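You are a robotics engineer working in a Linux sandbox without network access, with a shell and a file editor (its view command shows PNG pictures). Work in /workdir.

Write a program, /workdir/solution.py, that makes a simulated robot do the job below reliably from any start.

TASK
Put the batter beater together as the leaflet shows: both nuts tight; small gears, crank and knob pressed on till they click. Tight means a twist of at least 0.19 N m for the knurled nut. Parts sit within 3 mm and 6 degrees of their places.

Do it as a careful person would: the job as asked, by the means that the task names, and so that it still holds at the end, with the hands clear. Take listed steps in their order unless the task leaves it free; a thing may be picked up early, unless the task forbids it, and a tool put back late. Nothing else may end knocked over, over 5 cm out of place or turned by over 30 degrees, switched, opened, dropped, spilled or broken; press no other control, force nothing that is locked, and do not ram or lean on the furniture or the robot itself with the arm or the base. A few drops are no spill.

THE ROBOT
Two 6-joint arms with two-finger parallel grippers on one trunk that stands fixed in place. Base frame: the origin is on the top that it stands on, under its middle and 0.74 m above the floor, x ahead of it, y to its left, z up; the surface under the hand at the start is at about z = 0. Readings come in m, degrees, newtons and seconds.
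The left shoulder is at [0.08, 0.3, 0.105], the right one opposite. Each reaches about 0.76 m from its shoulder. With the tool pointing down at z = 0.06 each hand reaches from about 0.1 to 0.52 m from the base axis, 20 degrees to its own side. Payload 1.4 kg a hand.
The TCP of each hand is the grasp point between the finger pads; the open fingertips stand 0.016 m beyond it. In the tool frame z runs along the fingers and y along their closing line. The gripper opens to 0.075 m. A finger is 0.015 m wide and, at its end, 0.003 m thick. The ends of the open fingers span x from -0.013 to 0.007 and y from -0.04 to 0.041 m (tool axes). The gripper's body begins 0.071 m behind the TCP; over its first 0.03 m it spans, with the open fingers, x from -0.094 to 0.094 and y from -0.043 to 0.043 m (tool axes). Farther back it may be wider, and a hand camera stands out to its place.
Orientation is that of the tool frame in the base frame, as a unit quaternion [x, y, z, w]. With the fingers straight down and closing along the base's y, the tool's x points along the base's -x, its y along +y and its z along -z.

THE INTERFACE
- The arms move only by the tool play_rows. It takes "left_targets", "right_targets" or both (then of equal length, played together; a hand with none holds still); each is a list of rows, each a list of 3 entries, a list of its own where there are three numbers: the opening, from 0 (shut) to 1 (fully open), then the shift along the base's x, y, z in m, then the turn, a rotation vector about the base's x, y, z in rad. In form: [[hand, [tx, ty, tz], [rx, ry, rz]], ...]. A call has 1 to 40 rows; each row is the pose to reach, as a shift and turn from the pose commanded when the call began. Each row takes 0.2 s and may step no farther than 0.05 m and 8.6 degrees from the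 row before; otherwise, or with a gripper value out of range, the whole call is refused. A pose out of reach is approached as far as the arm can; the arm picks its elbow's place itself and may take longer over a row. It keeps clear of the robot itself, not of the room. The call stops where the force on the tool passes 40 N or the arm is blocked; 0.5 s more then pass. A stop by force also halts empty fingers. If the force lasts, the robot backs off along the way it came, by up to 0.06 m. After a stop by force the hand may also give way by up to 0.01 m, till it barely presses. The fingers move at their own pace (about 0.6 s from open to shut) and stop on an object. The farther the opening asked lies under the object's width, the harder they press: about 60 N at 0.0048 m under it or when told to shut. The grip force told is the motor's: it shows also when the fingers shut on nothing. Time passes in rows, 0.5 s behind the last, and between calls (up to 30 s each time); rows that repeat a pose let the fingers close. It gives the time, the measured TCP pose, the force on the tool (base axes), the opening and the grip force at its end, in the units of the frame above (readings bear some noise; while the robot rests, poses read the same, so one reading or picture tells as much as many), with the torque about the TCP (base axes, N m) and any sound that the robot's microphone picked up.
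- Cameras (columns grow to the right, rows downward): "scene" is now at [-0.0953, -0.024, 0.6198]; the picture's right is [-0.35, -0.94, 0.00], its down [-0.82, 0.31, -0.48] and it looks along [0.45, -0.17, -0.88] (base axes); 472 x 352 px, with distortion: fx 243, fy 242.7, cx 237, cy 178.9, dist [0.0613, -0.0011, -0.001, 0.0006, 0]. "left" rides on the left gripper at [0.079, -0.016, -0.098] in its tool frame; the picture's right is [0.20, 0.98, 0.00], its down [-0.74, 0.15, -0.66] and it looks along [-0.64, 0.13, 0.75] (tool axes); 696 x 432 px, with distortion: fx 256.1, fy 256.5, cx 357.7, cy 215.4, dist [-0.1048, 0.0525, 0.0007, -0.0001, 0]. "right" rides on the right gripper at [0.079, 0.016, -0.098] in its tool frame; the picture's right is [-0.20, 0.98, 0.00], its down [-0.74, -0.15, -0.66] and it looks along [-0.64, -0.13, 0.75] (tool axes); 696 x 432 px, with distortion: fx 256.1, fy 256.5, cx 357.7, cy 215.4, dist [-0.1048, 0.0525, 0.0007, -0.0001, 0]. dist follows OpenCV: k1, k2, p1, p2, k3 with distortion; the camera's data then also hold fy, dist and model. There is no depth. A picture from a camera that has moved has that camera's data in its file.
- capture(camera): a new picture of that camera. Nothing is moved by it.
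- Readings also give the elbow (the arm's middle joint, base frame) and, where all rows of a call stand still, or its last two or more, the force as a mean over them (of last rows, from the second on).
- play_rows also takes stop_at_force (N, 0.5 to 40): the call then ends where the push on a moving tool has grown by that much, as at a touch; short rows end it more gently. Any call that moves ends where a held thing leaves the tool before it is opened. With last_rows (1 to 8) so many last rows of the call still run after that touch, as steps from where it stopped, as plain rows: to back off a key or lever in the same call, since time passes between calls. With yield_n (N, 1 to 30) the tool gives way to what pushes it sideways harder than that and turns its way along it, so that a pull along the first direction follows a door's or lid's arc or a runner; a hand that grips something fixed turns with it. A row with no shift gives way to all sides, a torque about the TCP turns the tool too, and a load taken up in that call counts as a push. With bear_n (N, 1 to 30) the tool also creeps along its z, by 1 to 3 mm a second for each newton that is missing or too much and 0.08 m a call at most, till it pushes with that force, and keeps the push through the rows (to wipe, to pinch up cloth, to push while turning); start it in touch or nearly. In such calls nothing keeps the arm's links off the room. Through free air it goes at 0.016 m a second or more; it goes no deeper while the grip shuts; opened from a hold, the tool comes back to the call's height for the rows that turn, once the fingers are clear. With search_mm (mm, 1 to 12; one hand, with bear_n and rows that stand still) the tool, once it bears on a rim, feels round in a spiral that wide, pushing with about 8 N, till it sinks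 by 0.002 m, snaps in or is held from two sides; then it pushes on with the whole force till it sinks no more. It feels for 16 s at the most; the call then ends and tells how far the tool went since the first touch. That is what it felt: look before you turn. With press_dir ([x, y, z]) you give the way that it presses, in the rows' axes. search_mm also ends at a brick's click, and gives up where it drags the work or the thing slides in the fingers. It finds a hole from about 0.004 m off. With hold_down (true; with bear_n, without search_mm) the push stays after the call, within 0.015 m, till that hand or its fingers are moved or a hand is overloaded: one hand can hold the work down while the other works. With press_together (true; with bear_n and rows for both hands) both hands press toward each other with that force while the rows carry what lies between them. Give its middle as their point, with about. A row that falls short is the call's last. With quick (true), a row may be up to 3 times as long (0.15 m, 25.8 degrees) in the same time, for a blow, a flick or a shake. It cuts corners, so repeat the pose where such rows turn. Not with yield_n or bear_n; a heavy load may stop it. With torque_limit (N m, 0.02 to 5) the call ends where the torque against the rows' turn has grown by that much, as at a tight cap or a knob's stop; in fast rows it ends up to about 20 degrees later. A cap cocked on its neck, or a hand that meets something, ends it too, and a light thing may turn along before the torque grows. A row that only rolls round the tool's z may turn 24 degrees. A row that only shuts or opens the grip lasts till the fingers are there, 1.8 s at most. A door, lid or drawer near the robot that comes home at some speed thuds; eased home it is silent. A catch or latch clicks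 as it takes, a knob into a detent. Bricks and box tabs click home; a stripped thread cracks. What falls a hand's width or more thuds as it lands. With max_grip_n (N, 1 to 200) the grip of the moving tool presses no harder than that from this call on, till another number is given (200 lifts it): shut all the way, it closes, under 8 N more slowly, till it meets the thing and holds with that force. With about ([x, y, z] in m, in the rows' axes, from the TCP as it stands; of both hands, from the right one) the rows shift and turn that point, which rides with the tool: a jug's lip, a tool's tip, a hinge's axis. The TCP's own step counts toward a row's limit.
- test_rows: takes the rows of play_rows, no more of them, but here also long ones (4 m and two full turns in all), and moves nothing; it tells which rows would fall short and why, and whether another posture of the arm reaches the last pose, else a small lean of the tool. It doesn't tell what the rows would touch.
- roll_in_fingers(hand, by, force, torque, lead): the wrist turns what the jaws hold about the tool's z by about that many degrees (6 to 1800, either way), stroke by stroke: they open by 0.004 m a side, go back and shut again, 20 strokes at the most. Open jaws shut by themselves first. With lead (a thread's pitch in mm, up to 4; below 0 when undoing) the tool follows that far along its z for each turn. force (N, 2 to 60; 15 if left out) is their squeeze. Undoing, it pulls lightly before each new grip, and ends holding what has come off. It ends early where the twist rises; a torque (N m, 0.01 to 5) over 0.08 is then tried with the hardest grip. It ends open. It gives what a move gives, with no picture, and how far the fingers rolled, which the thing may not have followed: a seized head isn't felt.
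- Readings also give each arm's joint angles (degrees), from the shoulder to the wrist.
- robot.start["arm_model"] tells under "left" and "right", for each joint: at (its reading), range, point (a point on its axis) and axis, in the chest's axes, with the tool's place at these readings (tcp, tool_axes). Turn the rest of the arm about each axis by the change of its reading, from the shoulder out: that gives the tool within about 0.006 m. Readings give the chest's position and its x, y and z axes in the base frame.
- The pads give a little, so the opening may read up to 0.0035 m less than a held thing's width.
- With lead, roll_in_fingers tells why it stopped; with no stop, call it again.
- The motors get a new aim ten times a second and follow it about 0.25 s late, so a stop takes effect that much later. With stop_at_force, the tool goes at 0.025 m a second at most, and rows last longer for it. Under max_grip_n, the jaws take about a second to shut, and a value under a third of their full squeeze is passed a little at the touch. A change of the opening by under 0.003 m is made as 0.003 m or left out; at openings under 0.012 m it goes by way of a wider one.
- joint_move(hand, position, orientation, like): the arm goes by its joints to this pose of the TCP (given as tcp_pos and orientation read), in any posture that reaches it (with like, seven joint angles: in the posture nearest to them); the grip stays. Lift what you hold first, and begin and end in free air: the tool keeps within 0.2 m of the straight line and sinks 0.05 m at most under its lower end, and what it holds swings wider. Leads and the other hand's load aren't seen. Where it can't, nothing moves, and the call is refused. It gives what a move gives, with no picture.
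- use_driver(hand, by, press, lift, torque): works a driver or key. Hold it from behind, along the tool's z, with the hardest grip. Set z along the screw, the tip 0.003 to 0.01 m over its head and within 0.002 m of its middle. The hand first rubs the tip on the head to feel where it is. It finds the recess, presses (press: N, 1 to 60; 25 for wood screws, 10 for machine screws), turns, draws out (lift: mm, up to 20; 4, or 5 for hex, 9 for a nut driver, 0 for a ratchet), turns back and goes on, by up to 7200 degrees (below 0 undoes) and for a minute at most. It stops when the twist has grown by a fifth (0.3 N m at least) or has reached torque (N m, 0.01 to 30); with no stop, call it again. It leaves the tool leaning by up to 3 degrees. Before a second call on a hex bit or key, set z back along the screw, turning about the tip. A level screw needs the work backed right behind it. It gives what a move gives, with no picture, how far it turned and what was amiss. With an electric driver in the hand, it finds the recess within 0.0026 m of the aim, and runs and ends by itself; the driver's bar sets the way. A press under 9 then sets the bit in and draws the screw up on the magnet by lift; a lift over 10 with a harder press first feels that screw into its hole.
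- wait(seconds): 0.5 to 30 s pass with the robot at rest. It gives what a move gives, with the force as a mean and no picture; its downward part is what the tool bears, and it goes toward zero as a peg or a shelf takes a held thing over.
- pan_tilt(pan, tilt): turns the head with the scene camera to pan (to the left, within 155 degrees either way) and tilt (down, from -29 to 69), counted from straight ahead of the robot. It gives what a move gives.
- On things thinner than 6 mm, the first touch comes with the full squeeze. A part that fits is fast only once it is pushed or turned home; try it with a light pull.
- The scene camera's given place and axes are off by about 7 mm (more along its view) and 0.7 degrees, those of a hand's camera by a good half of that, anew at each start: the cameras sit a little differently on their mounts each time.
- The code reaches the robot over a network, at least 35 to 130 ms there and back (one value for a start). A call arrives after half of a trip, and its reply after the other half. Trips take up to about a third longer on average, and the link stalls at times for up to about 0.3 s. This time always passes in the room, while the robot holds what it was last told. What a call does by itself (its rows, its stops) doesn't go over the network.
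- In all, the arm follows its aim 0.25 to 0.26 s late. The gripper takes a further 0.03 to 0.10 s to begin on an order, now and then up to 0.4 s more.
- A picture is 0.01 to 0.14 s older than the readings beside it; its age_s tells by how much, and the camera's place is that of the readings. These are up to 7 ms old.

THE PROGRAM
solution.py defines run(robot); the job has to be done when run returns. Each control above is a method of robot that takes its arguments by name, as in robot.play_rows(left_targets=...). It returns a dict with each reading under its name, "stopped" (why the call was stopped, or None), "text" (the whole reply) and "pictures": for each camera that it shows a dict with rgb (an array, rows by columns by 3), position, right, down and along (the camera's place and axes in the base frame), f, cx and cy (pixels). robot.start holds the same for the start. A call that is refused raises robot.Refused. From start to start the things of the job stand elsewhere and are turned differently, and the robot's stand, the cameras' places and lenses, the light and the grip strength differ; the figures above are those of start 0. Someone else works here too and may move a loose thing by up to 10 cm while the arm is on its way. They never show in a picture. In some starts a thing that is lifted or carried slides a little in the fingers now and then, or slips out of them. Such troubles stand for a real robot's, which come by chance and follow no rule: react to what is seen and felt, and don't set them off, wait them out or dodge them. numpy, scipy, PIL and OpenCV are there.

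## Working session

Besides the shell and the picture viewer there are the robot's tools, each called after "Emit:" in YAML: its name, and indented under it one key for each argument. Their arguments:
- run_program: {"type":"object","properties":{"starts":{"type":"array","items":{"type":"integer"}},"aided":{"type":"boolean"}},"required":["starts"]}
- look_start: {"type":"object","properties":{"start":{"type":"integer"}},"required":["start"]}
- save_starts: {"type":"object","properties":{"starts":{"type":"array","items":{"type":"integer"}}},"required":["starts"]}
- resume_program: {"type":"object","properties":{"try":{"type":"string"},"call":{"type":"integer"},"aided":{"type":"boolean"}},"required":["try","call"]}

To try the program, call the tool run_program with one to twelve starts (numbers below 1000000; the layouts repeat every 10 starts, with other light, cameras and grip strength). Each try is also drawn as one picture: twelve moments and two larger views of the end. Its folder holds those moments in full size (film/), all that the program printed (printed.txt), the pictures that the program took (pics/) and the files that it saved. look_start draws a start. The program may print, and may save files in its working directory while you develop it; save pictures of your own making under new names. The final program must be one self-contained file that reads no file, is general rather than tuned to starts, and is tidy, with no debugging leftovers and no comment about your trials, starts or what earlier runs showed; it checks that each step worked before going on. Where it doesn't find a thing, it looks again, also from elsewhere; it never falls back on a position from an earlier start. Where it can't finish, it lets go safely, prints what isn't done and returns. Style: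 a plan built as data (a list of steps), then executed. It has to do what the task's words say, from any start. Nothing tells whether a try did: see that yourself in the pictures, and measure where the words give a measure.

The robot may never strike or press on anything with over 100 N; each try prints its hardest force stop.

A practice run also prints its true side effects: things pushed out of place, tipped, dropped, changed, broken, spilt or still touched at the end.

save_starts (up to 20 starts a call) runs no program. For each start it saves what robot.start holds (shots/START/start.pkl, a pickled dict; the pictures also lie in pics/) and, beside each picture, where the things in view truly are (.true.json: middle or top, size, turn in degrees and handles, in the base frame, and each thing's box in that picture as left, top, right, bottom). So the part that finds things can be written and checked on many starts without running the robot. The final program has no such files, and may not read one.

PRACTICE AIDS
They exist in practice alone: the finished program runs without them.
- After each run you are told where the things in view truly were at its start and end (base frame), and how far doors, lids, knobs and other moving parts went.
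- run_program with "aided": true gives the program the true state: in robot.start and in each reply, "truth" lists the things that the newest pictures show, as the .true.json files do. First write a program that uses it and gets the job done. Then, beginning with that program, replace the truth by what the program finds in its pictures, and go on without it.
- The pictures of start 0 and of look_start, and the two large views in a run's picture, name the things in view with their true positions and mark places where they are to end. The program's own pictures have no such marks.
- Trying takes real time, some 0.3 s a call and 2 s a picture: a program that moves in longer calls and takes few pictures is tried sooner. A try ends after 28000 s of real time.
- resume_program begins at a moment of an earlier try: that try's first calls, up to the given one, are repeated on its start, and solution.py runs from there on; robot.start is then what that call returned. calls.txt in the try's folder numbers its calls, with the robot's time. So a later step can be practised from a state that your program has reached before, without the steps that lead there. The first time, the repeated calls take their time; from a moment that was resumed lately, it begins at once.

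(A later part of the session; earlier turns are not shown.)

```bash
cd /workdir && cat src/a_geometry.py src/b1_solids.py src/b2_shapes.py
```

```text
"""Puts the batter beater together as its leaflet shows.

The arms are first calibrated from their own pictures. Every part has a small solid model whose
outline is fitted to the pictures; one hand carries a part while the other hand's camera watches.
Lengths are in metres and angles in radians unless a name or a comment says otherwise.
"""
import functools
import itertools

import cv2
import numpy as np
from scipy import ndimage
from scipy.sparse.csgraph import dijkstra
from scipy.spatial import ConvexHull, cKDTree
from scipy.spatial.distance import cdist
from scipy.spatial.transform import Rotation

MM = 0.001
DEG = np.pi / 180
X, Y, Z = np.eye(3)
HANDS = ("left", "right")


class Trouble(Exception):
    """A step did not work out; the text says why."""


# ---------------------------------------------------------------- geometry

def unit(v):
    return v / np.maximum(np.linalg.norm(v, axis=-1, keepdims=True), 1e-12)


def shift(x, y=None, z=None):
    """The pose that only translates, by a vector or by three numbers."""
    pose = np.eye(4)
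    pose[:3, 3] = x if y is None else (x, y, z)
    return pose


def turn(vector):
    """The pose that only rotates, by a rotation vector."""
    pose = np.eye(4)
    pose[:3, :3] = cv2.Rodrigues(np.asarray(vector, float))[0]
    return pose


def turns(axis, angles):
    """Rotations about coordinate axis 0, 1 or 2 as a stack of poses."""
    angles = np.asarray(angles, float)
    poses = np.broadcast_to(np.eye(4), angles.shape + (4, 4)).copy()
    i, j = (axis + 1) % 3, (axis + 2) % 3
    poses[..., i, i] = poses[..., j, j] = np.cos(angles)
    poses[..., j, i] = np.sin(angles)
    poses[..., i, j] = -poses[..., j, i]
    return poses


def inv(pose):
    return np.linalg.inv(pose)


def carry(pose, points):
    """Points given in a frame, expressed in that frame's parent."""
    points = np.asarray(points, float)
    origin = pose[..., None, :3, 3] if points.ndim > 1 else pose[..., :3, 3]
    return points @ pose[..., :3, :3].swapaxes(-1, -2) + origin


def rotation_of(pose):
    return Rotation.from_matrix(pose[..., :3, :3]).as_rotvec()


def angle_between(a, b):
    return np.arccos(np.clip(np.sum(unit(a) * unit(b), axis=-1), -1, 1))


def heading(vector):
    return np.arctan2(vector[..., 1], vector[..., 0])


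def wrap(angle):
    return (angle + np.pi) % (2 * np.pi) - np.pi


def adjoint(pose):
    """Maps a twist (shift, then turn) in a frame to the twist in its parent."""
    result = np.zeros((6, 6))
    result[:3, :3] = result[3:, 3:] = pose[:3, :3]
    result[:3, 3:] = np.cross(pose[:3, 3], pose[:3, :3].T).T
    return result


# ---------------------------------------------------------------- solid models

FACES = 20


def hull(points):
    """A convex solid as a fixed number of bounding planes."""
    planes = np.unique(ConvexHull(points).equations.round(7), axis=0)
    return planes[np.arange(FACES) % len(planes)]


def hidden(eye, points, solids):
    """Which points lie behind one of the convex solids."""
    if not len(solids) or not len(points):
        return np.zeros(len(points), bool)
    planes = solids.reshape(-1, 4).astype(np.float32)
    rays = points - eye
    rays = (rays - 0.4 * MM * unit(rays)).astype(np.float32)
    slope = planes[:, :3] @ rays.T + np.float32(1e-12)
    reach = (-(planes[:, :3] @ eye + planes[:, 3]).astype(np.float32)[:, None] / slope).reshape(len(solids), FACES, -1)
    slope = slope.reshape(reach.shape)
    enter = np.where(slope < 0, reach, 0).max(axis=1)
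    leave = np.where(slope > 0, reach, 1).min(axis=1)
    return (np.maximum(enter, 0) < np.minimum(leave, 1)).any(axis=0)


def moved_solids(solids, pose):
    return solids @ inv(pose)


def box_corners(low, high):
    return np.array(list(itertools.product(*zip(low, high))), float)


def thinned(points, cell):
    """One of the points for each cell of a grid."""
    return points[np.unique((points / cell).round(), axis=0, return_index=True)[1]]


def fill(low, high):
    """Spheres, as rows of middle and radius, that about fill a box."""
    low, high = np.array(low), np.array(high)
    radius = (high - low).min() / 2
    counts = 1 + np.ceil((high - low - 2 * radius) / (1.4 * radius) - 0.01).astype(int)
    grid = [np.linspace(a + radius, b - radius, count) for a, b, count in zip(low, high, counts)]
    return np.array([(*middle, 1.15 * radius) for middle in itertools.product(*grid)])


class Round:
    """An upright piece, given in mm: a profile of (radius, height) swept round a point or a rectangle.

    The kind "hole" only has rims, "wall" is a thin shell, and "room" takes up space without an outline.
    Corners of the profile that are named in unseen make no edge in a picture.
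    """

    def __init__(self, profile, at=(0, 0), half=(0, 0), kind="solid", unseen=()):
        self.profile, self.unseen = np.array(profile, float) * MM, unseen
        self.at, self.half, self.kind = np.array(at) * MM, np.array(half) * MM, kind
        ends = self.profile[[0, -1]] * [0, 1]
        self.sides = unit(np.diff(np.vstack([ends[0], self.profile, ends[1]]), axis=0))

    def outline(self, radius, step):
        """Points of the core, outward directions, for the cross-section of this radius."""
        count = max(3, int(radius * np.pi / 2 / step))
        cores, outs = [], []
        for quarter, corner in enumerate(([1, 1], [-1, 1], [-1, -1], [1, -1])):
            angles = (quarter + (np.arange(count) + 0.5) / count) * np.pi / 2
            cores.append(np.tile(self.half * corner, (count, 1)))
            outs.append(np.c_[np.cos(angles), np.sin(angles)])
            out = np.round([np.cos((quarter + 1) * np.pi / 2), np.sin((quarter + 1) * np.pi / 2)])
            run = np.abs(out[::-1]) * self.half
            along = np.linspace(-1, 1, int(1.2 * run.sum() / step))
            cores.append(out * self.half + along[:, None] * run)
            outs.append(np.tile(out, (len(along), 1)))
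        return np.vstack(cores) + self.at, np.vstack(outs)

    def edges(self, eye, step):
        """Rows of point, direction, weight and place in the profile for what may show as an edge."""
        rows = [np.zeros((0, 8))]
        if self.kind == "room":
            return rows[0]
        for index, (radius, height) in enumerate(self.profile):
            if index in self.unseen:
                continue
            core, out = self.outline(radius, step)
            flat = core + radius * out
            away, above = np.sum((eye[:2] - flat) * out, axis=1), eye[2] - height
            below_side, above_side = self.sides[index:index + 2]
            first, second = (side[1] * away - side[0] * above > 0 for side in (below_side, above_side))
            bend = below_side[0] * above_side[1] - below_side[1] * above_side[0]
            if self.kind == "hole":
                weight = np.full(len(flat), float((above > 0) == (index > 0)))
            else:
                weight = (first != second) * (bend > 0) + (first & second) * (abs(bend) > 0.5) * 0.4
            rows.append(np.c_[flat, np.full(len(flat), height), -out[:, 1], out[:, 0], 0 * weight, weight,
                              np.full(len(flat), index)][weight > 0])
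        if self.kind != "hole":
            rows += self.flanks(eye, step)
        return np.vstack(rows)

    def flanks(self, eye, step):
        rows = []
        corners = np.unique(box_corners(-self.half, self.half), axis=0)
        for index, (low, high) in enumerate(zip(self.profile, self.profile[1:])):
            rise = high - low
            count = int(round(np.linalg.norm(rise) / step))
            if rise[1] < 0.5 * MM or not count or {index, index + 1} <= set(self.unseen):
                continue
            share = (np.arange(count) + 0.5) / count
            section = low + share[:, None] * rise
            for corner in corners:
                toward = eye[:2] - self.at - corner
                cosine = (low[0] + rise[0] / rise[1] * (eye[2] - low[1])) / np.linalg.norm(toward)
                if abs(cosine) >= 1:
                    continue
                for angle in heading(toward) + np.arccos(cosine) * np.array([1, -1]):
                    out = np.array([np.cos(angle), np.sin(angle)])
                    if (out * corner >= 0).all():
                        rest = np.tile([*unit(np.r_[rise[0] * out, rise[1]]), 1], (count, 1))
                        rows.append(np.c_[self.at + corner + section[:, :1] * out, section[:, 1], rest, index + share])
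        return rows

    def solids(self):
        """Convex solids just inside the piece, for what it hides."""
        if self.kind in ("hole", "room"):
            return []
        angles = (np.arange(16) + 0.5) * np.pi / 8
        out = np.c_[np.cos(angles), np.sin(angles)]
        core = self.at + np.sign(out) * self.half
        solids = []
        for low, high in zip(self.profile, self.profile[1:]):
            if high[1] - low[1] < 1.1 * MM:
                continue
            ends = [(low[0] - 0.2 * MM, low[1] + 0.1 * MM), (high[0] - 0.2 * MM, high[1] - 0.1 * MM)]
            rings = np.array([np.c_[core + (r - cut) * out, np.full(16, z)] for r, z in ends for cut in (0, 0.5 * MM)])
            if self.kind == "wall":
                solids += [hull(rings[:, [k - 1, k]].reshape(-1, 3)) for k in range(16)]
            else:
                solids.append(hull(rings[::2].reshape(-1, 3)))
        return solids

    def surface(self):
        """Points on the skin, for keeping clear of it."""
        if self.kind == "hole":
            return np.zeros((0, 3))
        step = np.clip(0.08 * (self.half.max() + self.profile[:, 0].max()), 2.5 * MM, 5 * MM)
        path = self.profile if self.kind == "wall" else np.vstack([self.profile[0] * [0, 1], self.profile,
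                                                                   self.profile[-1] * [0, 1]])
        points = []
        for low, high in zip(path, path[1:]):
            for radius, height in np.linspace(low, high, 2 + int(np.linalg.norm(high - low) / step)):
                core, out = self.outline(radius, step)
                points.append(np.c_[core + radius * out, np.full(len(out), height)])
        if self.half.all():
            grid = [np.linspace(a - h, a + h, 2 + int(2 * h / step)) for a, h in zip(self.at, self.half)]
            points.append(np.array(list(itertools.product(*grid, self.profile[[0, -1], 1]))))
        return thinned(np.vstack(points), 0.7 * step)


class Shape:
    """A rigid thing made of upright pieces."""

    def __init__(self, *pieces):
        self.pieces = pieces
        self.solids = np.array([solid for piece in pieces for solid in piece.solids()])
        self.cloud = np.vstack([piece.surface() for piece in pieces])
        self.middle = (self.cloud.min(axis=0) + self.cloud.max(axis=0)) / 2
        self.radius = np.linalg.norm(self.cloud - self.middle, axis=1).max()
        self.sparse = thinned(self.cloud, np.clip(0.1 * self.radius, 3 * MM, 12 * MM))
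        self.height = self.cloud[:, 2].max()
        self.is_round = not any(piece.at.any() or piece.half.any() for piece in pieces)

    def edges(self, eye, spacing):
        """Edge rows as seen from the eye, about this angle apart, with their piece's number."""
        rows = []
        for number, piece in enumerate(self.pieces):
            distance = max(np.linalg.norm(eye - [*piece.at, piece.profile[:, 1].mean()]), 0.08)
            found = piece.edges(eye, spacing * distance)
            rows.append(np.c_[found, np.full(len(found), number)])
        return np.vstack(rows)


class Gripper:
    """The fingers at a given gap and the hand behind them, in the tool's frame."""

    OUTER_EDGE = np.array([(5.9, 2.74, 14.53), (5.93, 7.62, -12.67), (5.84, 23.63, -50.73), (5.8, 24.5, -71)]) * MM
    FAR_EDGE = np.array([(-6.5, -0.12, 13.11), (-28.13, 0.75, -10.85), (-55.57, 2.86, -40.57), (-84, 4, -71)]) * MM
    TIP_EDGE = np.array([(4.07, 0.1, 14.76), (-6.88, 0.08, 14.07)]) * MM
    SECTIONS = np.array([(16, -5, 0, 2.5), (-12, -29, 0.7, 7.5), (-51, -65, 2.9, 23.7), (-71, -84, 3.5, 24.5)]) * MM
    MIDDLE = 0.6 * MM * Y
    BODY = (((-0.094, -0.043, -0.102), (0.007, 0.043, -0.068)), ((-0.08, -0.036, -0.2), (-0.008, 0.036, -0.1)))
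    CAMERA = (((0.062, -0.034, -0.126), (0.098, 0.034, -0.086)), ((-0.01, -0.02, -0.15), (0.07, 0.02, -0.11)))

    def __init__(self, gap):
        self.lines, pieces = [], [box_corners(*box) for box in self.BODY]
        for side in (1, -1):
            outer, far, tip = ((edge + gap / 2 * Y) * [1, side, 1] + self.MIDDLE
                               for edge in (self.OUTER_EDGE, self.FAR_EDGE, self.TIP_EDGE))
            self.lines += [outer[:2], outer[1:3], far[:2], far[1:3], tip]
            rings = [[(x, side * (y + gap / 2), z) for x in (6 * MM, back) for y in (inner, outside)]
                     for z, back, inner, outside in self.SECTIONS] + self.MIDDLE
            pieces += [rings[k:k + 2].reshape(-1, 3) for k in range(3)]
        self.solids = np.array([hull(piece) for piece in pieces])
        self.spheres = np.vstack([fill(*box) for box in self.BODY + self.CAMERA] + [self.finger(gap, side) for side in (1, -1)])

    def finger(self, gap, side):
        spheres = []
        for z in np.array([14.6, 12, 8.7, 4.7, 0, -5.5, -12, -19, -27, -37, -49, -62]) * MM:
            back, inner, outer = (np.interp(-z, -self.SECTIONS[:, 0], column) for column in self.SECTIONS.T[1:])
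            spheres.append(fill((back, gap / 2 + inner, z - (outer - inner) / 2), (6 * MM, gap / 2 + outer, z + (outer - inner) / 2)))
        return np.vstack(spheres) * [1, side, 1, 1] + np.r_[self.MIDDLE, 0]

    def edges(self, eye, spacing):
        rows = []
        for number, (start, end) in enumerate(self.lines):
            share = np.linspace(0.06, 0.94, 14)
            rows.append(np.c_[start + share[:, None] * (end - start), np.tile([*unit(end - start), 1], (14, 1)),
                              share, np.full(14, number)])
        return np.vstack(rows)


@functools.lru_cache(maxsize=None)
def gripper_at(tenths):
    return Gripper(tenths * 0.1 * MM)


def gripper(gap):
    return gripper_at(round(gap / (0.1 * MM)))


def rod(radius, low, high, tip=0.0, **how):
    """A cylinder, with a chamfer of the given height at its top."""
    top = [(radius, high - tip), (radius - min(tip, 1.4), high)] if tip else [(radius, high)]
    return Round([(radius, low)] + top, **how)


def hole(radius, low, high, at=(0, 0), unseen=()):
    return Round([(radius, low), (radius, high)], at, kind="hole", unseen=unseen)


def plate(length, width, corner, low, high, at=(0, 0), **how):
    return rod(corner, low, high, at=at, half=(length / 2 - corner, width / 2 - corner), **how)


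POSTS = ((92.2, 0), (-92.2, 0))
SHAFTS = ((32.5, 0), (-32.5, 0))
CRANK_PIN = (58, 0)
SHAPES = {
    "stand": Shape(plate(229.7, 134.4, 30, 3, 14.5),
                   *(Round([(5.8, 14.5), (5.8, 110.7), (4.8, 111.7), (2.85, 111.7), (2.85, 162.3), (1.6, 164.3)], at)
                     for at in POSTS)),
    "pot": Shape(Round([(67.3, 0), (67.3, 83), (66.9, 84.3)], kind="wall", unseen=(1,)),
                 *(rod(2.45, 3, 59, 2.5, at=at) for at in SHAFTS),
                 *(plate(46, 27.9, 7, 67.7, 81, (side * 84.7, 0)) for side in (1, -1)),
                 *(hole(6.4, 67.7, 81, at) for at in POSTS)),
    "beater": Shape(Round([(5.85, 0), (5.85, 90), (4.9, 91), (2.9, 91), (2.9, 111.2), (1.5, 113.7)]),
                    Round([(12, 1), (21, 15), (21, 42), (10, 60)], kind="room")),
    "bridge": Shape(plate(212, 44, 12.3, 0, 8), rod(3.7, 8, 22.5, 2),
                    *(hole(3.15, 0, 8, at) for at in POSTS), *(hole(3, 0, 8, at) for at in SHAFTS)),
    "small gear": Shape(rod(7.4, 7, 18.3, 0.6, unseen=(0,)), rod(12, 0, 8, kind="room")),
    "drive gear": Shape(Round([(18.8, 0), (18.8, 7.4), (8.9, 7.4), (8.9, 34.3), (7.4, 35.8), (3.95, 35.8), (3.95, 44), (3, 45)],
                              unseen=(0,)), rod(22.5, 0, 7.4, kind="room")),
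    "sleeve": Shape(rod(7.6, 0, 20.8), hole(4.1, 0, 20.8)),
    "cover": Shape(plate(212, 50, 12.7, 0, 7.4), hole(9, 0, 7.4), *(hole(3.65, 0, 7.4, at) for at in POSTS)),
    "nut": Shape(rod(12.15, 0, 11.7, 0.8), hole(3.1, 0, 11.7)),
    "crank": Shape(rod(10.7, 0, 13.3), plate(62, 14, 6, 0, 11.1, (35, 0)), rod(2.9, 11.1, 29.8, 1, at=CRANK_PIN),
                   hole(4.3, 0, 9, unseen=(1,))),
    "knob": Shape(Round([(9.1, 0), (8.6, 19.6), (11.2, 23), (12.7, 29), (12, 34), (8.1, 37.8), (3, 39)]),
                  hole(3.5, 0, 18, unseen=(1,))),
    "board": Shape(plate(279.6, 210, 1, 0, 7.7)),
}
```

```bash
cd /workdir && cat src/c_kinematics.py src/d_vision.py
```

```text
# ---------------------------------------------------------------- kinematics

JOINT_AXES = (2, 1, 1, 1, 0, 2)
LINKS = (shift(0.02, 0, 0), shift(0, 0, 0.264), shift(-0.06, 0, 0.245), shift(0, 0, 0.074), np.eye(4),
         shift(0.044, 0, 0.1663))
LOWEST = np.array([-140, -88, 2, -88, -88, -118]) * DEG
HIGHEST = np.array([140, 118, 175, 88, 88, 118]) * DEG
REACHES = np.array([0.45, 0.45, 0.4, 0.25, 0.18, 0.12])
STIFFNESS = np.array([80, 80, 80, 10, 10, 10.0])
FRICTION = np.array([0.2, 0.5, 0.45, 0.6, 0.45, 0.35]) * DEG
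BACKLASH = np.array([0.13, 0.03, 0.02, 0.03, 0.04, 0.04]) * DEG
PLAY = np.array([0.07, 0.06, 0.06, 0.07, 0.08, 0.08]) * DEG
SAG = np.array([0, 0.03, 0.08, 0.2, 0.58, 0]) * DEG
MASSES = ((1.2, 1, (0, 0, 0.13)), (0.9, 2, (-0.04, 0, 0.17)), (0.45, 3, (0, 0, 0.06)), (0.9, 5, (0.01, 0, 0.056)))
CAMERA_TURN = {"left": (-34.35, -27.97, 74.72), "right": (-29.49, -36.25, 96.84)}
LIMBS = ((0, (-0.04, -0.04, -0.105), (0.055, 0.04, 0.04)), (1, (-0.036, -0.05, -0.03), (0.036, 0.05, 0.1)),
         (1, (-0.033, -0.04, 0.1), (0.033, 0.04, 0.3)), (2, (-0.095, -0.036, -0.03), (0.0, 0.036, 0.06)),
         (2, (-0.092, -0.036, 0.06), (-0.028, 0.036, 0.275)), (3, (-0.035, -0.036, -0.03), (0.06, 0.036, 0.11)))


def joint_frames(base, angles):
    """The frame of each joint, then the tool's."""
    pose, frames = base, []
    for joint, (axis, link) in enumerate(zip(JOINT_AXES, LINKS)):
        frames.append(pose @ turns(axis, angles[..., joint]))
        pose = frames[-1] @ link
    return np.stack(frames + [pose], axis=-3)


def joint_angles(base, poses):
    """The joint angles that reach tool poses; not a number where the arm is too short."""
    wrist = inv(base) @ poses @ inv(LINKS[5])
    swing = heading(wrist[..., :3, 3])
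    wrist = turns(2, -swing) @ wrist
    pitch = np.arctan2(wrist[..., 0, 2], wrist[..., 2, 2]) % (2 * np.pi)
    lean = -np.arcsin(np.clip(wrist[..., 1, 2], -1, 1))
    roll = np.arctan2(wrist[..., 1, 0], wrist[..., 1, 1])
    out = wrist[..., 0, 3] - LINKS[0][0, 3] - LINKS[3][2, 3] * np.sin(pitch)
    up = wrist[..., 2, 3] - LINKS[3][2, 3] * np.cos(pitch)
    upper, fore = LINKS[1][2, 3], np.linalg.norm(LINKS[2][:3, 3])
    with np.errstate(invalid="ignore"):
        bend = np.arccos((out ** 2 + up ** 2 - upper ** 2 - fore ** 2) / (2 * upper * fore))
    shoulder = wrap(np.arctan2(out, up) - np.arctan2(fore * np.sin(bend), upper + fore * np.cos(bend)))
    elbow = bend - np.arctan2(LINKS[2][0, 3], LINKS[2][2, 3])
    return np.stack([swing, shoulder, elbow, wrap(pitch - shoulder - elbow), lean, roll], axis=-1)


def jacobian(frames, point):
    """For each joint: the motion of a point that rides with the tool, and the tool's turn."""
    axes = frames[range(6), :3, JOINT_AXES]
    return np.hstack([np.cross(axes, point - frames[:6, :3, 3]), axes]).T


def gravity(q):
    """Torque of the arm's own weight at each joint."""
    frames = joint_frames(np.eye(4), q)
    torque = np.zeros(q.shape)
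    for mass, link, middle in MASSES:
        middle = carry(frames[..., link, :, :], middle)
        for joint in range(1, link + 1):
            frame = frames[..., joint, :3, :]
            moment = np.cross(middle - frame[..., 3], -9.81 * mass * Z)
            torque[..., joint] += np.sum(moment * frame[..., JOINT_AXES[joint]], axis=-1)
    return torque


def slack(q):
    """Angle left to the nearest joint limit or to a straight elbow; negative where out of reach."""
    left = np.minimum(np.minimum(q - LOWEST, HIGHEST - q).min(axis=-1), (q[..., 2] - 24 * DEG) / 2)
    return np.nan_to_num(left, nan=-1.0)


class Chain:
    """An arm as the robot reckons it from its motors' angles q, and as it truly is."""

    def __init__(self, hand):
        self.side = 1 if hand == "left" else -1
        self.base = self.read_base = shift(0.06, 0.3 * self.side, 0.105)
        self.mount = self.read_mount = turn(np.array(CAMERA_TURN[hand]) * DEG) @ shift(0, 0.00374, -0.1265)
        self.offsets, self.sag, self.trim = np.zeros(6), SAG, np.zeros(6)

    def motors(self, angles, place):
        """The motors' angles from a reading's seven rounded angles and its place of the tool."""
        q = (np.delete(angles, 2) - [0, 0, 0, 0, 90, 0]) * [-self.side, 1, 1, 1, -self.side, -self.side] * DEG
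        frames = joint_frames(self.read_base, q)
        moves = jacobian(frames, frames[6, :3, 3])[:3]
        return q + moves.T @ np.linalg.solve(moves @ moves.T + 0.005 * np.eye(3), place - frames[6, :3, 3])

    def read_pose(self, q):
        return joint_frames(self.read_base, q)[..., 6, :, :]

    def true_angles(self, q, lag=0.0):
        return q + self.offsets + self.trim + self.sag * gravity(q) - BACKLASH * np.tanh(lag / (0.1 * DEG))

    def frames(self, q):
        return joint_frames(self.base, self.true_angles(q))

    def tool(self, q):
        return self.frames(q)[..., 6, :, :]

    def solve(self, poses):
        """The motors' angles that truly reach tool poses."""
        q = joint_angles(self.base, poses) - self.offsets - self.trim
        return q - self.sag * gravity(q)


LIMB_SOLIDS = [(link, hull(box_corners(low, high))) for link, low, high in LIMBS]
LIMB_SPHERES = [(link, fill(low, high)) for link, low, high in LIMBS]
CAMERA_SOLID = hull(box_corners((-0.016, -0.016, -0.03), (0.016, 0.016, -0.002)))


def robot_solids(chains, picture):
    """Solids that cover both arms as they stood for a picture, but not the camera that took it."""
    solids = []
    for hand, chain in chains.items():
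        frames = chain.frames(picture.joints[hand])
        tool = picture.pose @ inv(chain.mount) if hand == picture.camera else frames[6]
        solids += list(moved_solids(gripper(picture.gaps[hand]).solids, tool))
        solids += [moved_solids(solid, frames[link]) for link, solid in LIMB_SOLIDS]
        if hand != picture.camera:
            solids.append(moved_solids(CAMERA_SOLID, tool @ chain.mount))
    return np.array(solids)


def arm_spheres(chain, q, gap):
    """Middles and radii of spheres that cover an arm, and the link that each belongs to."""
    frames = chain.frames(q)
    groups = LIMB_SPHERES + [(6, gripper(gap).spheres)]
    middles = np.concatenate([carry(frames[..., link, :, :], spheres[:, :3]) for link, spheres in groups], axis=-2)
    return (middles, np.concatenate([spheres[:, 3] for _, spheres in groups]),
            np.concatenate([np.full(len(spheres), link) for link, spheres in groups]))


# ---------------------------------------------------------------- pictures and fitting

class Picture:
    """One camera's picture with its lens, and what the arms did when it was taken."""

    def __init__(self, camera, data):
        self.camera, self.joints, self.lags, self.gaps = camera, {}, {}, {}
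        self.rgb = np.asarray(data["rgb"], np.uint8)
        self.size = np.array(self.rgb.shape[1::-1])
        self.focal = np.array([data["f"], data.get("fy", data["f"])])
        self.centre = np.array([data["cx"], data["cy"]])
        self.lens = np.array(data.get("dist", np.zeros(5)), float)
        self.pose = shift(data["position"])
        self.pose[:3, :3] = Rotation.from_matrix(np.c_[data["right"], data["down"], data["along"]]).as_matrix()
        self.slopes = None

    def pixels(self, local):
        """Pixels of points given in the camera's frame; points out of its sight land outside."""
        flat = local[..., :2] / np.maximum(local[..., 2:], 1e-3)
        flat = flat / np.maximum(1, np.linalg.norm(flat, axis=-1, keepdims=True) / 2)
        a, b = flat[..., 0], flat[..., 1]
        k1, k2, p1, p2, k3 = self.lens
        square = a * a + b * b
        scale = 1 + square * (k1 + square * (k2 + square * k3))
        bent = [a * scale + 2 * p1 * a * b + p2 * (square + 2 * a * a),
                b * scale + p1 * (square + 2 * b * b) + 2 * p2 * a * b]
        return np.where(local[..., 2:] > 0.01, np.stack(bent, axis=-1) * self.focal + self.centre, -1e3)

    def project(self, points):
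        return self.pixels(carry(inv(self.pose), points))

    def rays(self, pixels):
        """Directions in the camera's frame, with a depth of one."""
        matrix = np.array([[self.focal[0], 0, self.centre[0]], [0, self.focal[1], self.centre[1]], [0, 0, 1]])
        flat = cv2.undistortPointsIter(np.array(pixels, float).reshape(-1, 1, 2), matrix, self.lens, None, None,
                                       (cv2.TERM_CRITERIA_COUNT, 15, 0))[:, 0]
        return np.c_[flat, np.ones(len(flat))]

    def shows(self, pixels, margin=4):
        return ((pixels > margin) & (pixels < self.size - 1 - margin)).all(axis=-1)

    def covered(self, solids, margin):
        """Which pixels show one of the solids, or lie within a margin of those."""
        grid = np.mgrid[2:self.size[1]:4, 2:self.size[0]:4][::-1].reshape(2, -1).T
        mask = hidden(self.pose[:3, 3], carry(self.pose, self.rays(grid)), solids).reshape(len(range(2, self.size[1], 4)), -1)
        mask = cv2.resize(np.uint8(mask), tuple(self.size), interpolation=cv2.INTER_NEAREST)
        return cv2.dilate(mask, cv2.getStructuringElement(cv2.MORPH_ELLIPSE, (2 * margin + 1,) * 2)) > 0

    def prepare(self):
        """Colour gradients, and a map of edge directions that is alike for faint and strong edges."""
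        if self.slopes is None:
            image = cv2.GaussianBlur(self.rgb.astype(np.float32), (0, 0), 0.6)
            image *= 130 / max(np.percentile(image, 70), 1)
            self.slopes = [cv2.Scharr(image, cv2.CV_32F, dx, 1 - dx) / 32 for dx in (1, 0)]
            across, down = self.slopes
            xx, yy, xy = (cv2.GaussianBlur((a * b).sum(axis=2), (0, 0), 0.6)
                          for a, b in ((across, across), (down, down), (across, down)))
            scale = 0.5 * (xx + yy) + 0.5 * cv2.dilate(xx + yy, np.ones((3, 3), np.uint8)) + 25
            self.grain = np.dstack([(xx - yy) / scale, 2 * xy / scale])

    def agreement(self, pixels, normals):
        """From -1 to 1: how well the picture has an edge with that normal at those pixels."""
        self.prepare()
        grain = sample(self.grain, pixels)
        return grain[..., 0] * (normals[:, 0] ** 2 - normals[:, 1] ** 2) + 2 * grain[..., 1] * normals.prod(axis=1)

    def crossings(self, pixels, normals, reach):
        """Offsets in pixels and strengths of the clearest edges along each normal."""
        self.prepare()
        offsets = np.arange(-reach - 0.5, reach + 0.6, 0.5)
        line = pixels[:, None] + offsets[:, None] * normals[:, None]
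        tangents = (normals @ [[0, 1], [-1, 0]])[:, None]
        across, down = (sum(sample(slope, line + k * tangents) for k in (-1, 0, 1)) / 3 for slope in self.slopes)
        nx, ny = normals.T[:, :, None, None]
        strength = np.linalg.norm(across * nx + down * ny, axis=2)
        skew = np.linalg.norm(across * ny - down * nx, axis=2)[:, 1:-1]
        before, here, after = strength[:, :-2], strength[:, 1:-1], strength[:, 2:]
        place = offsets[1:-1] + 0.25 * (before - after) / np.minimum(before - 2 * here + after, -1e-6)
        clear = np.maximum(here ** 2 - 2 * skew ** 2 - 2, 0) / (here ** 2 + 30) * ((here > before) & (here >= after))
        best = np.argsort(-clear * np.exp(-0.5 * (offsets[1:-1] / reach) ** 2), axis=1)[:, :4]
        return np.take_along_axis(place.clip(-99, 99), best, 1), np.take_along_axis(clear, best, 1)


def sample(image, pixels):
    """Bilinear values of an image at an array of pixels."""
    flat = pixels.reshape(-1, 2).astype(np.float32)
    grid = np.vstack([flat, np.zeros((-len(flat) % 1024, 2), np.float32)]).reshape(-1, 1024, 2)
    values = cv2.remap(image, grid, None, cv2.INTER_LINEAR) if len(flat) else image[:0]
    return values.reshape((-1,) + image.shape[2:])[:len(flat)].reshape(pixels.shape[:-1] + image.shape[2:])


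class Fit:
    """Finds the poses of cameras and things that best explain the edges in some pictures.

    A frame is a list of factors: fixed poses, and small motions that are linear in the unknowns.
    The unknowns are scaled so that each is expected within about one of zero.
    """

    SPACING = 0.01

    def __init__(self):
        self.x = np.zeros(0)
        self.views, self.things = [], []
        self.information = None

    def loose(self, spread, joint=None):
        """A factor that moves by the six spreads (or the columns of a matrix) given, or about a joint's axis."""
        basis = np.asarray(spread, float)
        if joint is not None:
            basis = np.eye(6)[:, [3 + JOINT_AXES[joint]]] * basis
        elif basis.ndim == 1:
            basis = np.diag(basis)[:, basis > 0]
        index = len(self.x) + np.arange(basis.shape[1])
        self.x = np.r_[self.x, np.zeros(len(index))]
        return basis, index

    def motion(self, factor):
        basis, index = factor
        return basis @ self.x[index]

    def evaluate(self, frame):
        """A frame's pose, and its twist in the base frame for each unknown."""
        pose, twists = np.eye(4), np.zeros((6, len(self.x)))
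        for factor in frame:
            if isinstance(factor, tuple):
                motion = self.motion(factor)
                pose = pose @ shift(motion[:3])
                twists[:, factor[1]] += adjoint(pose) @ factor[0]
                pose = pose @ turn(motion[3:])
            else:
                pose = pose @ factor
        return pose, twists

    def pose(self, frame):
        return self.evaluate(frame)[0]

    def view(self, picture, frame, blockers=()):
        """Adds a picture with its camera's frame and the solids that hide things from it."""
        self.views.append((picture, frame, np.reshape(blockers, (-1, FACES, 4))))

    def thing(self, shape, frame, trust=1.0, only=None):
        """Adds a thing, seen by all pictures or only by some, and returns its number."""
        self.things.append((shape, frame, trust, only))
        return len(self.things) - 1

    def trace(self, wanted):
        """For each picture and wanted thing: the visible edge points and how the unknowns move them."""
        placed = [self.evaluate(frame) for _, frame, _, _ in self.things]
        for picture, frame, blockers in self.views:
            camera, camera_twists = self.evaluate(frame)
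            picture.pose, eye, back = camera, camera[:3, 3], inv(camera)
            present = [k for k, thing in enumerate(self.things) if thing[3] is None or picture in thing[3]]
            bulky = [k for k in present if isinstance(self.things[k][0], Shape)]
            sight = {k: carry(placed[k][0], self.things[k][0].middle) - eye for k in bulky}
            width = {k: np.arcsin(min(1, self.things[k][0].radius / np.linalg.norm(sight[k]))) for k in bulky}
            for number in (k for k in wanted if k in present):
                (shape, _, trust, _), (pose, twists) = self.things[number], placed[number]
                if number in bulky and angle_between(sight[number], camera[:3, 2]) > 65 * DEG + width[number]:
                    continue
                rows = shape.edges(carry(inv(pose), eye), self.SPACING)
                points = carry(pose, rows[:, :3])
                keep = picture.shows(picture.pixels(carry(back, points)))
                if number in bulky:
                    solids = [moved_solids(self.things[k][0].solids, placed[k][0]) for k in bulky
                              if angle_between(sight[k], sight[number]) < width[k] + width[number]]
                    keep[keep] = ~hidden(eye, points[keep], np.concatenate([blockers] + solids))
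                if keep.sum() < 3:
                    continue
                rows, points = rows[keep], points[keep]
                pixels = picture.pixels(carry(back, points))
                lens = (picture.pixels(carry(back, points + 1e-5 * np.eye(3)[:, None])) - pixels).transpose(1, 2, 0) / 1e-5
                along = np.einsum("nij,nj->ni", lens, rows[:, 3:6] @ pose[:3, :3].T)
                density = np.linalg.norm(along, axis=1) / np.linalg.norm(lens[:, 0], axis=1)
                yield dict(picture=picture, thing=number, pixels=pixels, rows=rows,
                           normals=unit(along) @ [[0, 1], [-1, 0]], weights=trust * rows[:, 6] * np.minimum(density, 1),
                           lens=np.concatenate([lens, np.cross(points[:, None], lens)], axis=2),
                           twists=twists - camera_twists)

    def seek(self, numbers, index, rng, tries=1500, width=1.3):
        """Moves some unknowns to where these things' outlines agree best with the pictures."""
        traces = list(self.trace(numbers))
        total = sum(len(trace["pixels"]) for trace in traces)
        parts = []
        for trace in traces:
            some = slice(None, None, 1 + total // 500)
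            parts.append((trace, some, trace["lens"][some] @ trace["twists"][:, index]))
        if not parts:
            return
        mass = sum(trace["weights"][some].sum() for trace, some, _ in parts)
        guesses = np.vstack([np.zeros(len(index)), width * rng.standard_normal((tries, len(index))) - self.x[index]])
        for scatter in (0.3, 0.15, 0.07, 0.03, 0):
            score = -0.004 * np.sum((guesses + self.x[index]) ** 2, axis=1)
            for trace, some, moves in parts:
                pixels = trace["pixels"][some] + np.tensordot(guesses, moves, (1, 2))
                score += trace["picture"].agreement(pixels, trace["normals"][some]) @ trace["weights"][some] / mass
            best = guesses[np.argsort(-score)[:tries // 75]]
            guesses = np.vstack([best, best.repeat(14, axis=0) + scatter * rng.standard_normal((14 * len(best), len(index)))])
        self.x[index] += best[0]

    def refine(self, numbers=None, reaches=(3, 1.5), extra=None):
        """Draws the outlines onto the nearest edges; extra gives further information and its pull."""
        numbers = range(len(self.things)) if numbers is None else numbers
        for reach in reaches:
            prior, pull = np.eye(len(self.x)), -self.x
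            if extra:
                more = extra(self)
                prior, pull = prior + more[0], pull + more[1]
            groups = []
            for trace in self.trace(numbers):
                used = np.flatnonzero(np.abs(trace["twists"]).sum(axis=0) > 1e-12)
                moves = np.einsum("ni,nij->nj", trace["normals"], trace["lens"])
                groups.append((used, trace["twists"][:, used], moves, trace["weights"],
                               *trace["picture"].crossings(trace["pixels"], trace["normals"], reach + 1)))
            step = np.zeros(len(self.x))
            for blur in np.geomspace(0.7 * reach, max(0.55, 0.3 * reach), 5):
                information, gradient = prior.copy(), pull.copy()
                for used, twists, moves, weights, places, strengths in groups:
                    likely = strengths * np.exp(-0.5 * ((places - (moves @ (twists @ step[used]))[:, None]) / blur) ** 2)
                    likely *= (weights / (likely.sum(axis=1) + 0.15) / (blur ** 2 + 0.5))[:, None]
                    information[np.ix_(used, used)] += twists.T @ (moves.T * likely.sum(axis=1)) @ moves @ twists
                    gradient[used] += twists.T @ (moves.T @ (likely * places).sum(axis=1))
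                step = np.linalg.solve(information, gradient)
            self.x += step
            self.information = information

    def support(self, number):
        """How well a thing's outline is borne out (0 to 1), and how much of it is in sight."""
        total = mass = 0.0
        for trace in self.trace([number]):
            places, strengths = trace["picture"].crossings(trace["pixels"], trace["normals"], 1.5)
            total += (strengths * np.exp(-0.5 * (places / 0.9) ** 2)).max(axis=1) @ trace["weights"]
            mass += trace["weights"].sum()
        return total / max(mass, 1e-9), mass

    def doubt(self, frame, other, point):
        """Covariance of where a point of one frame lies against another frame."""
        (pose, twists), (_, others) = self.evaluate(frame), self.evaluate(other)
        twists = twists - others
        moves = twists[:3] + np.cross(twists[3:].T, carry(pose, point)).T
        return moves @ np.linalg.solve(self.information, moves.T)
```

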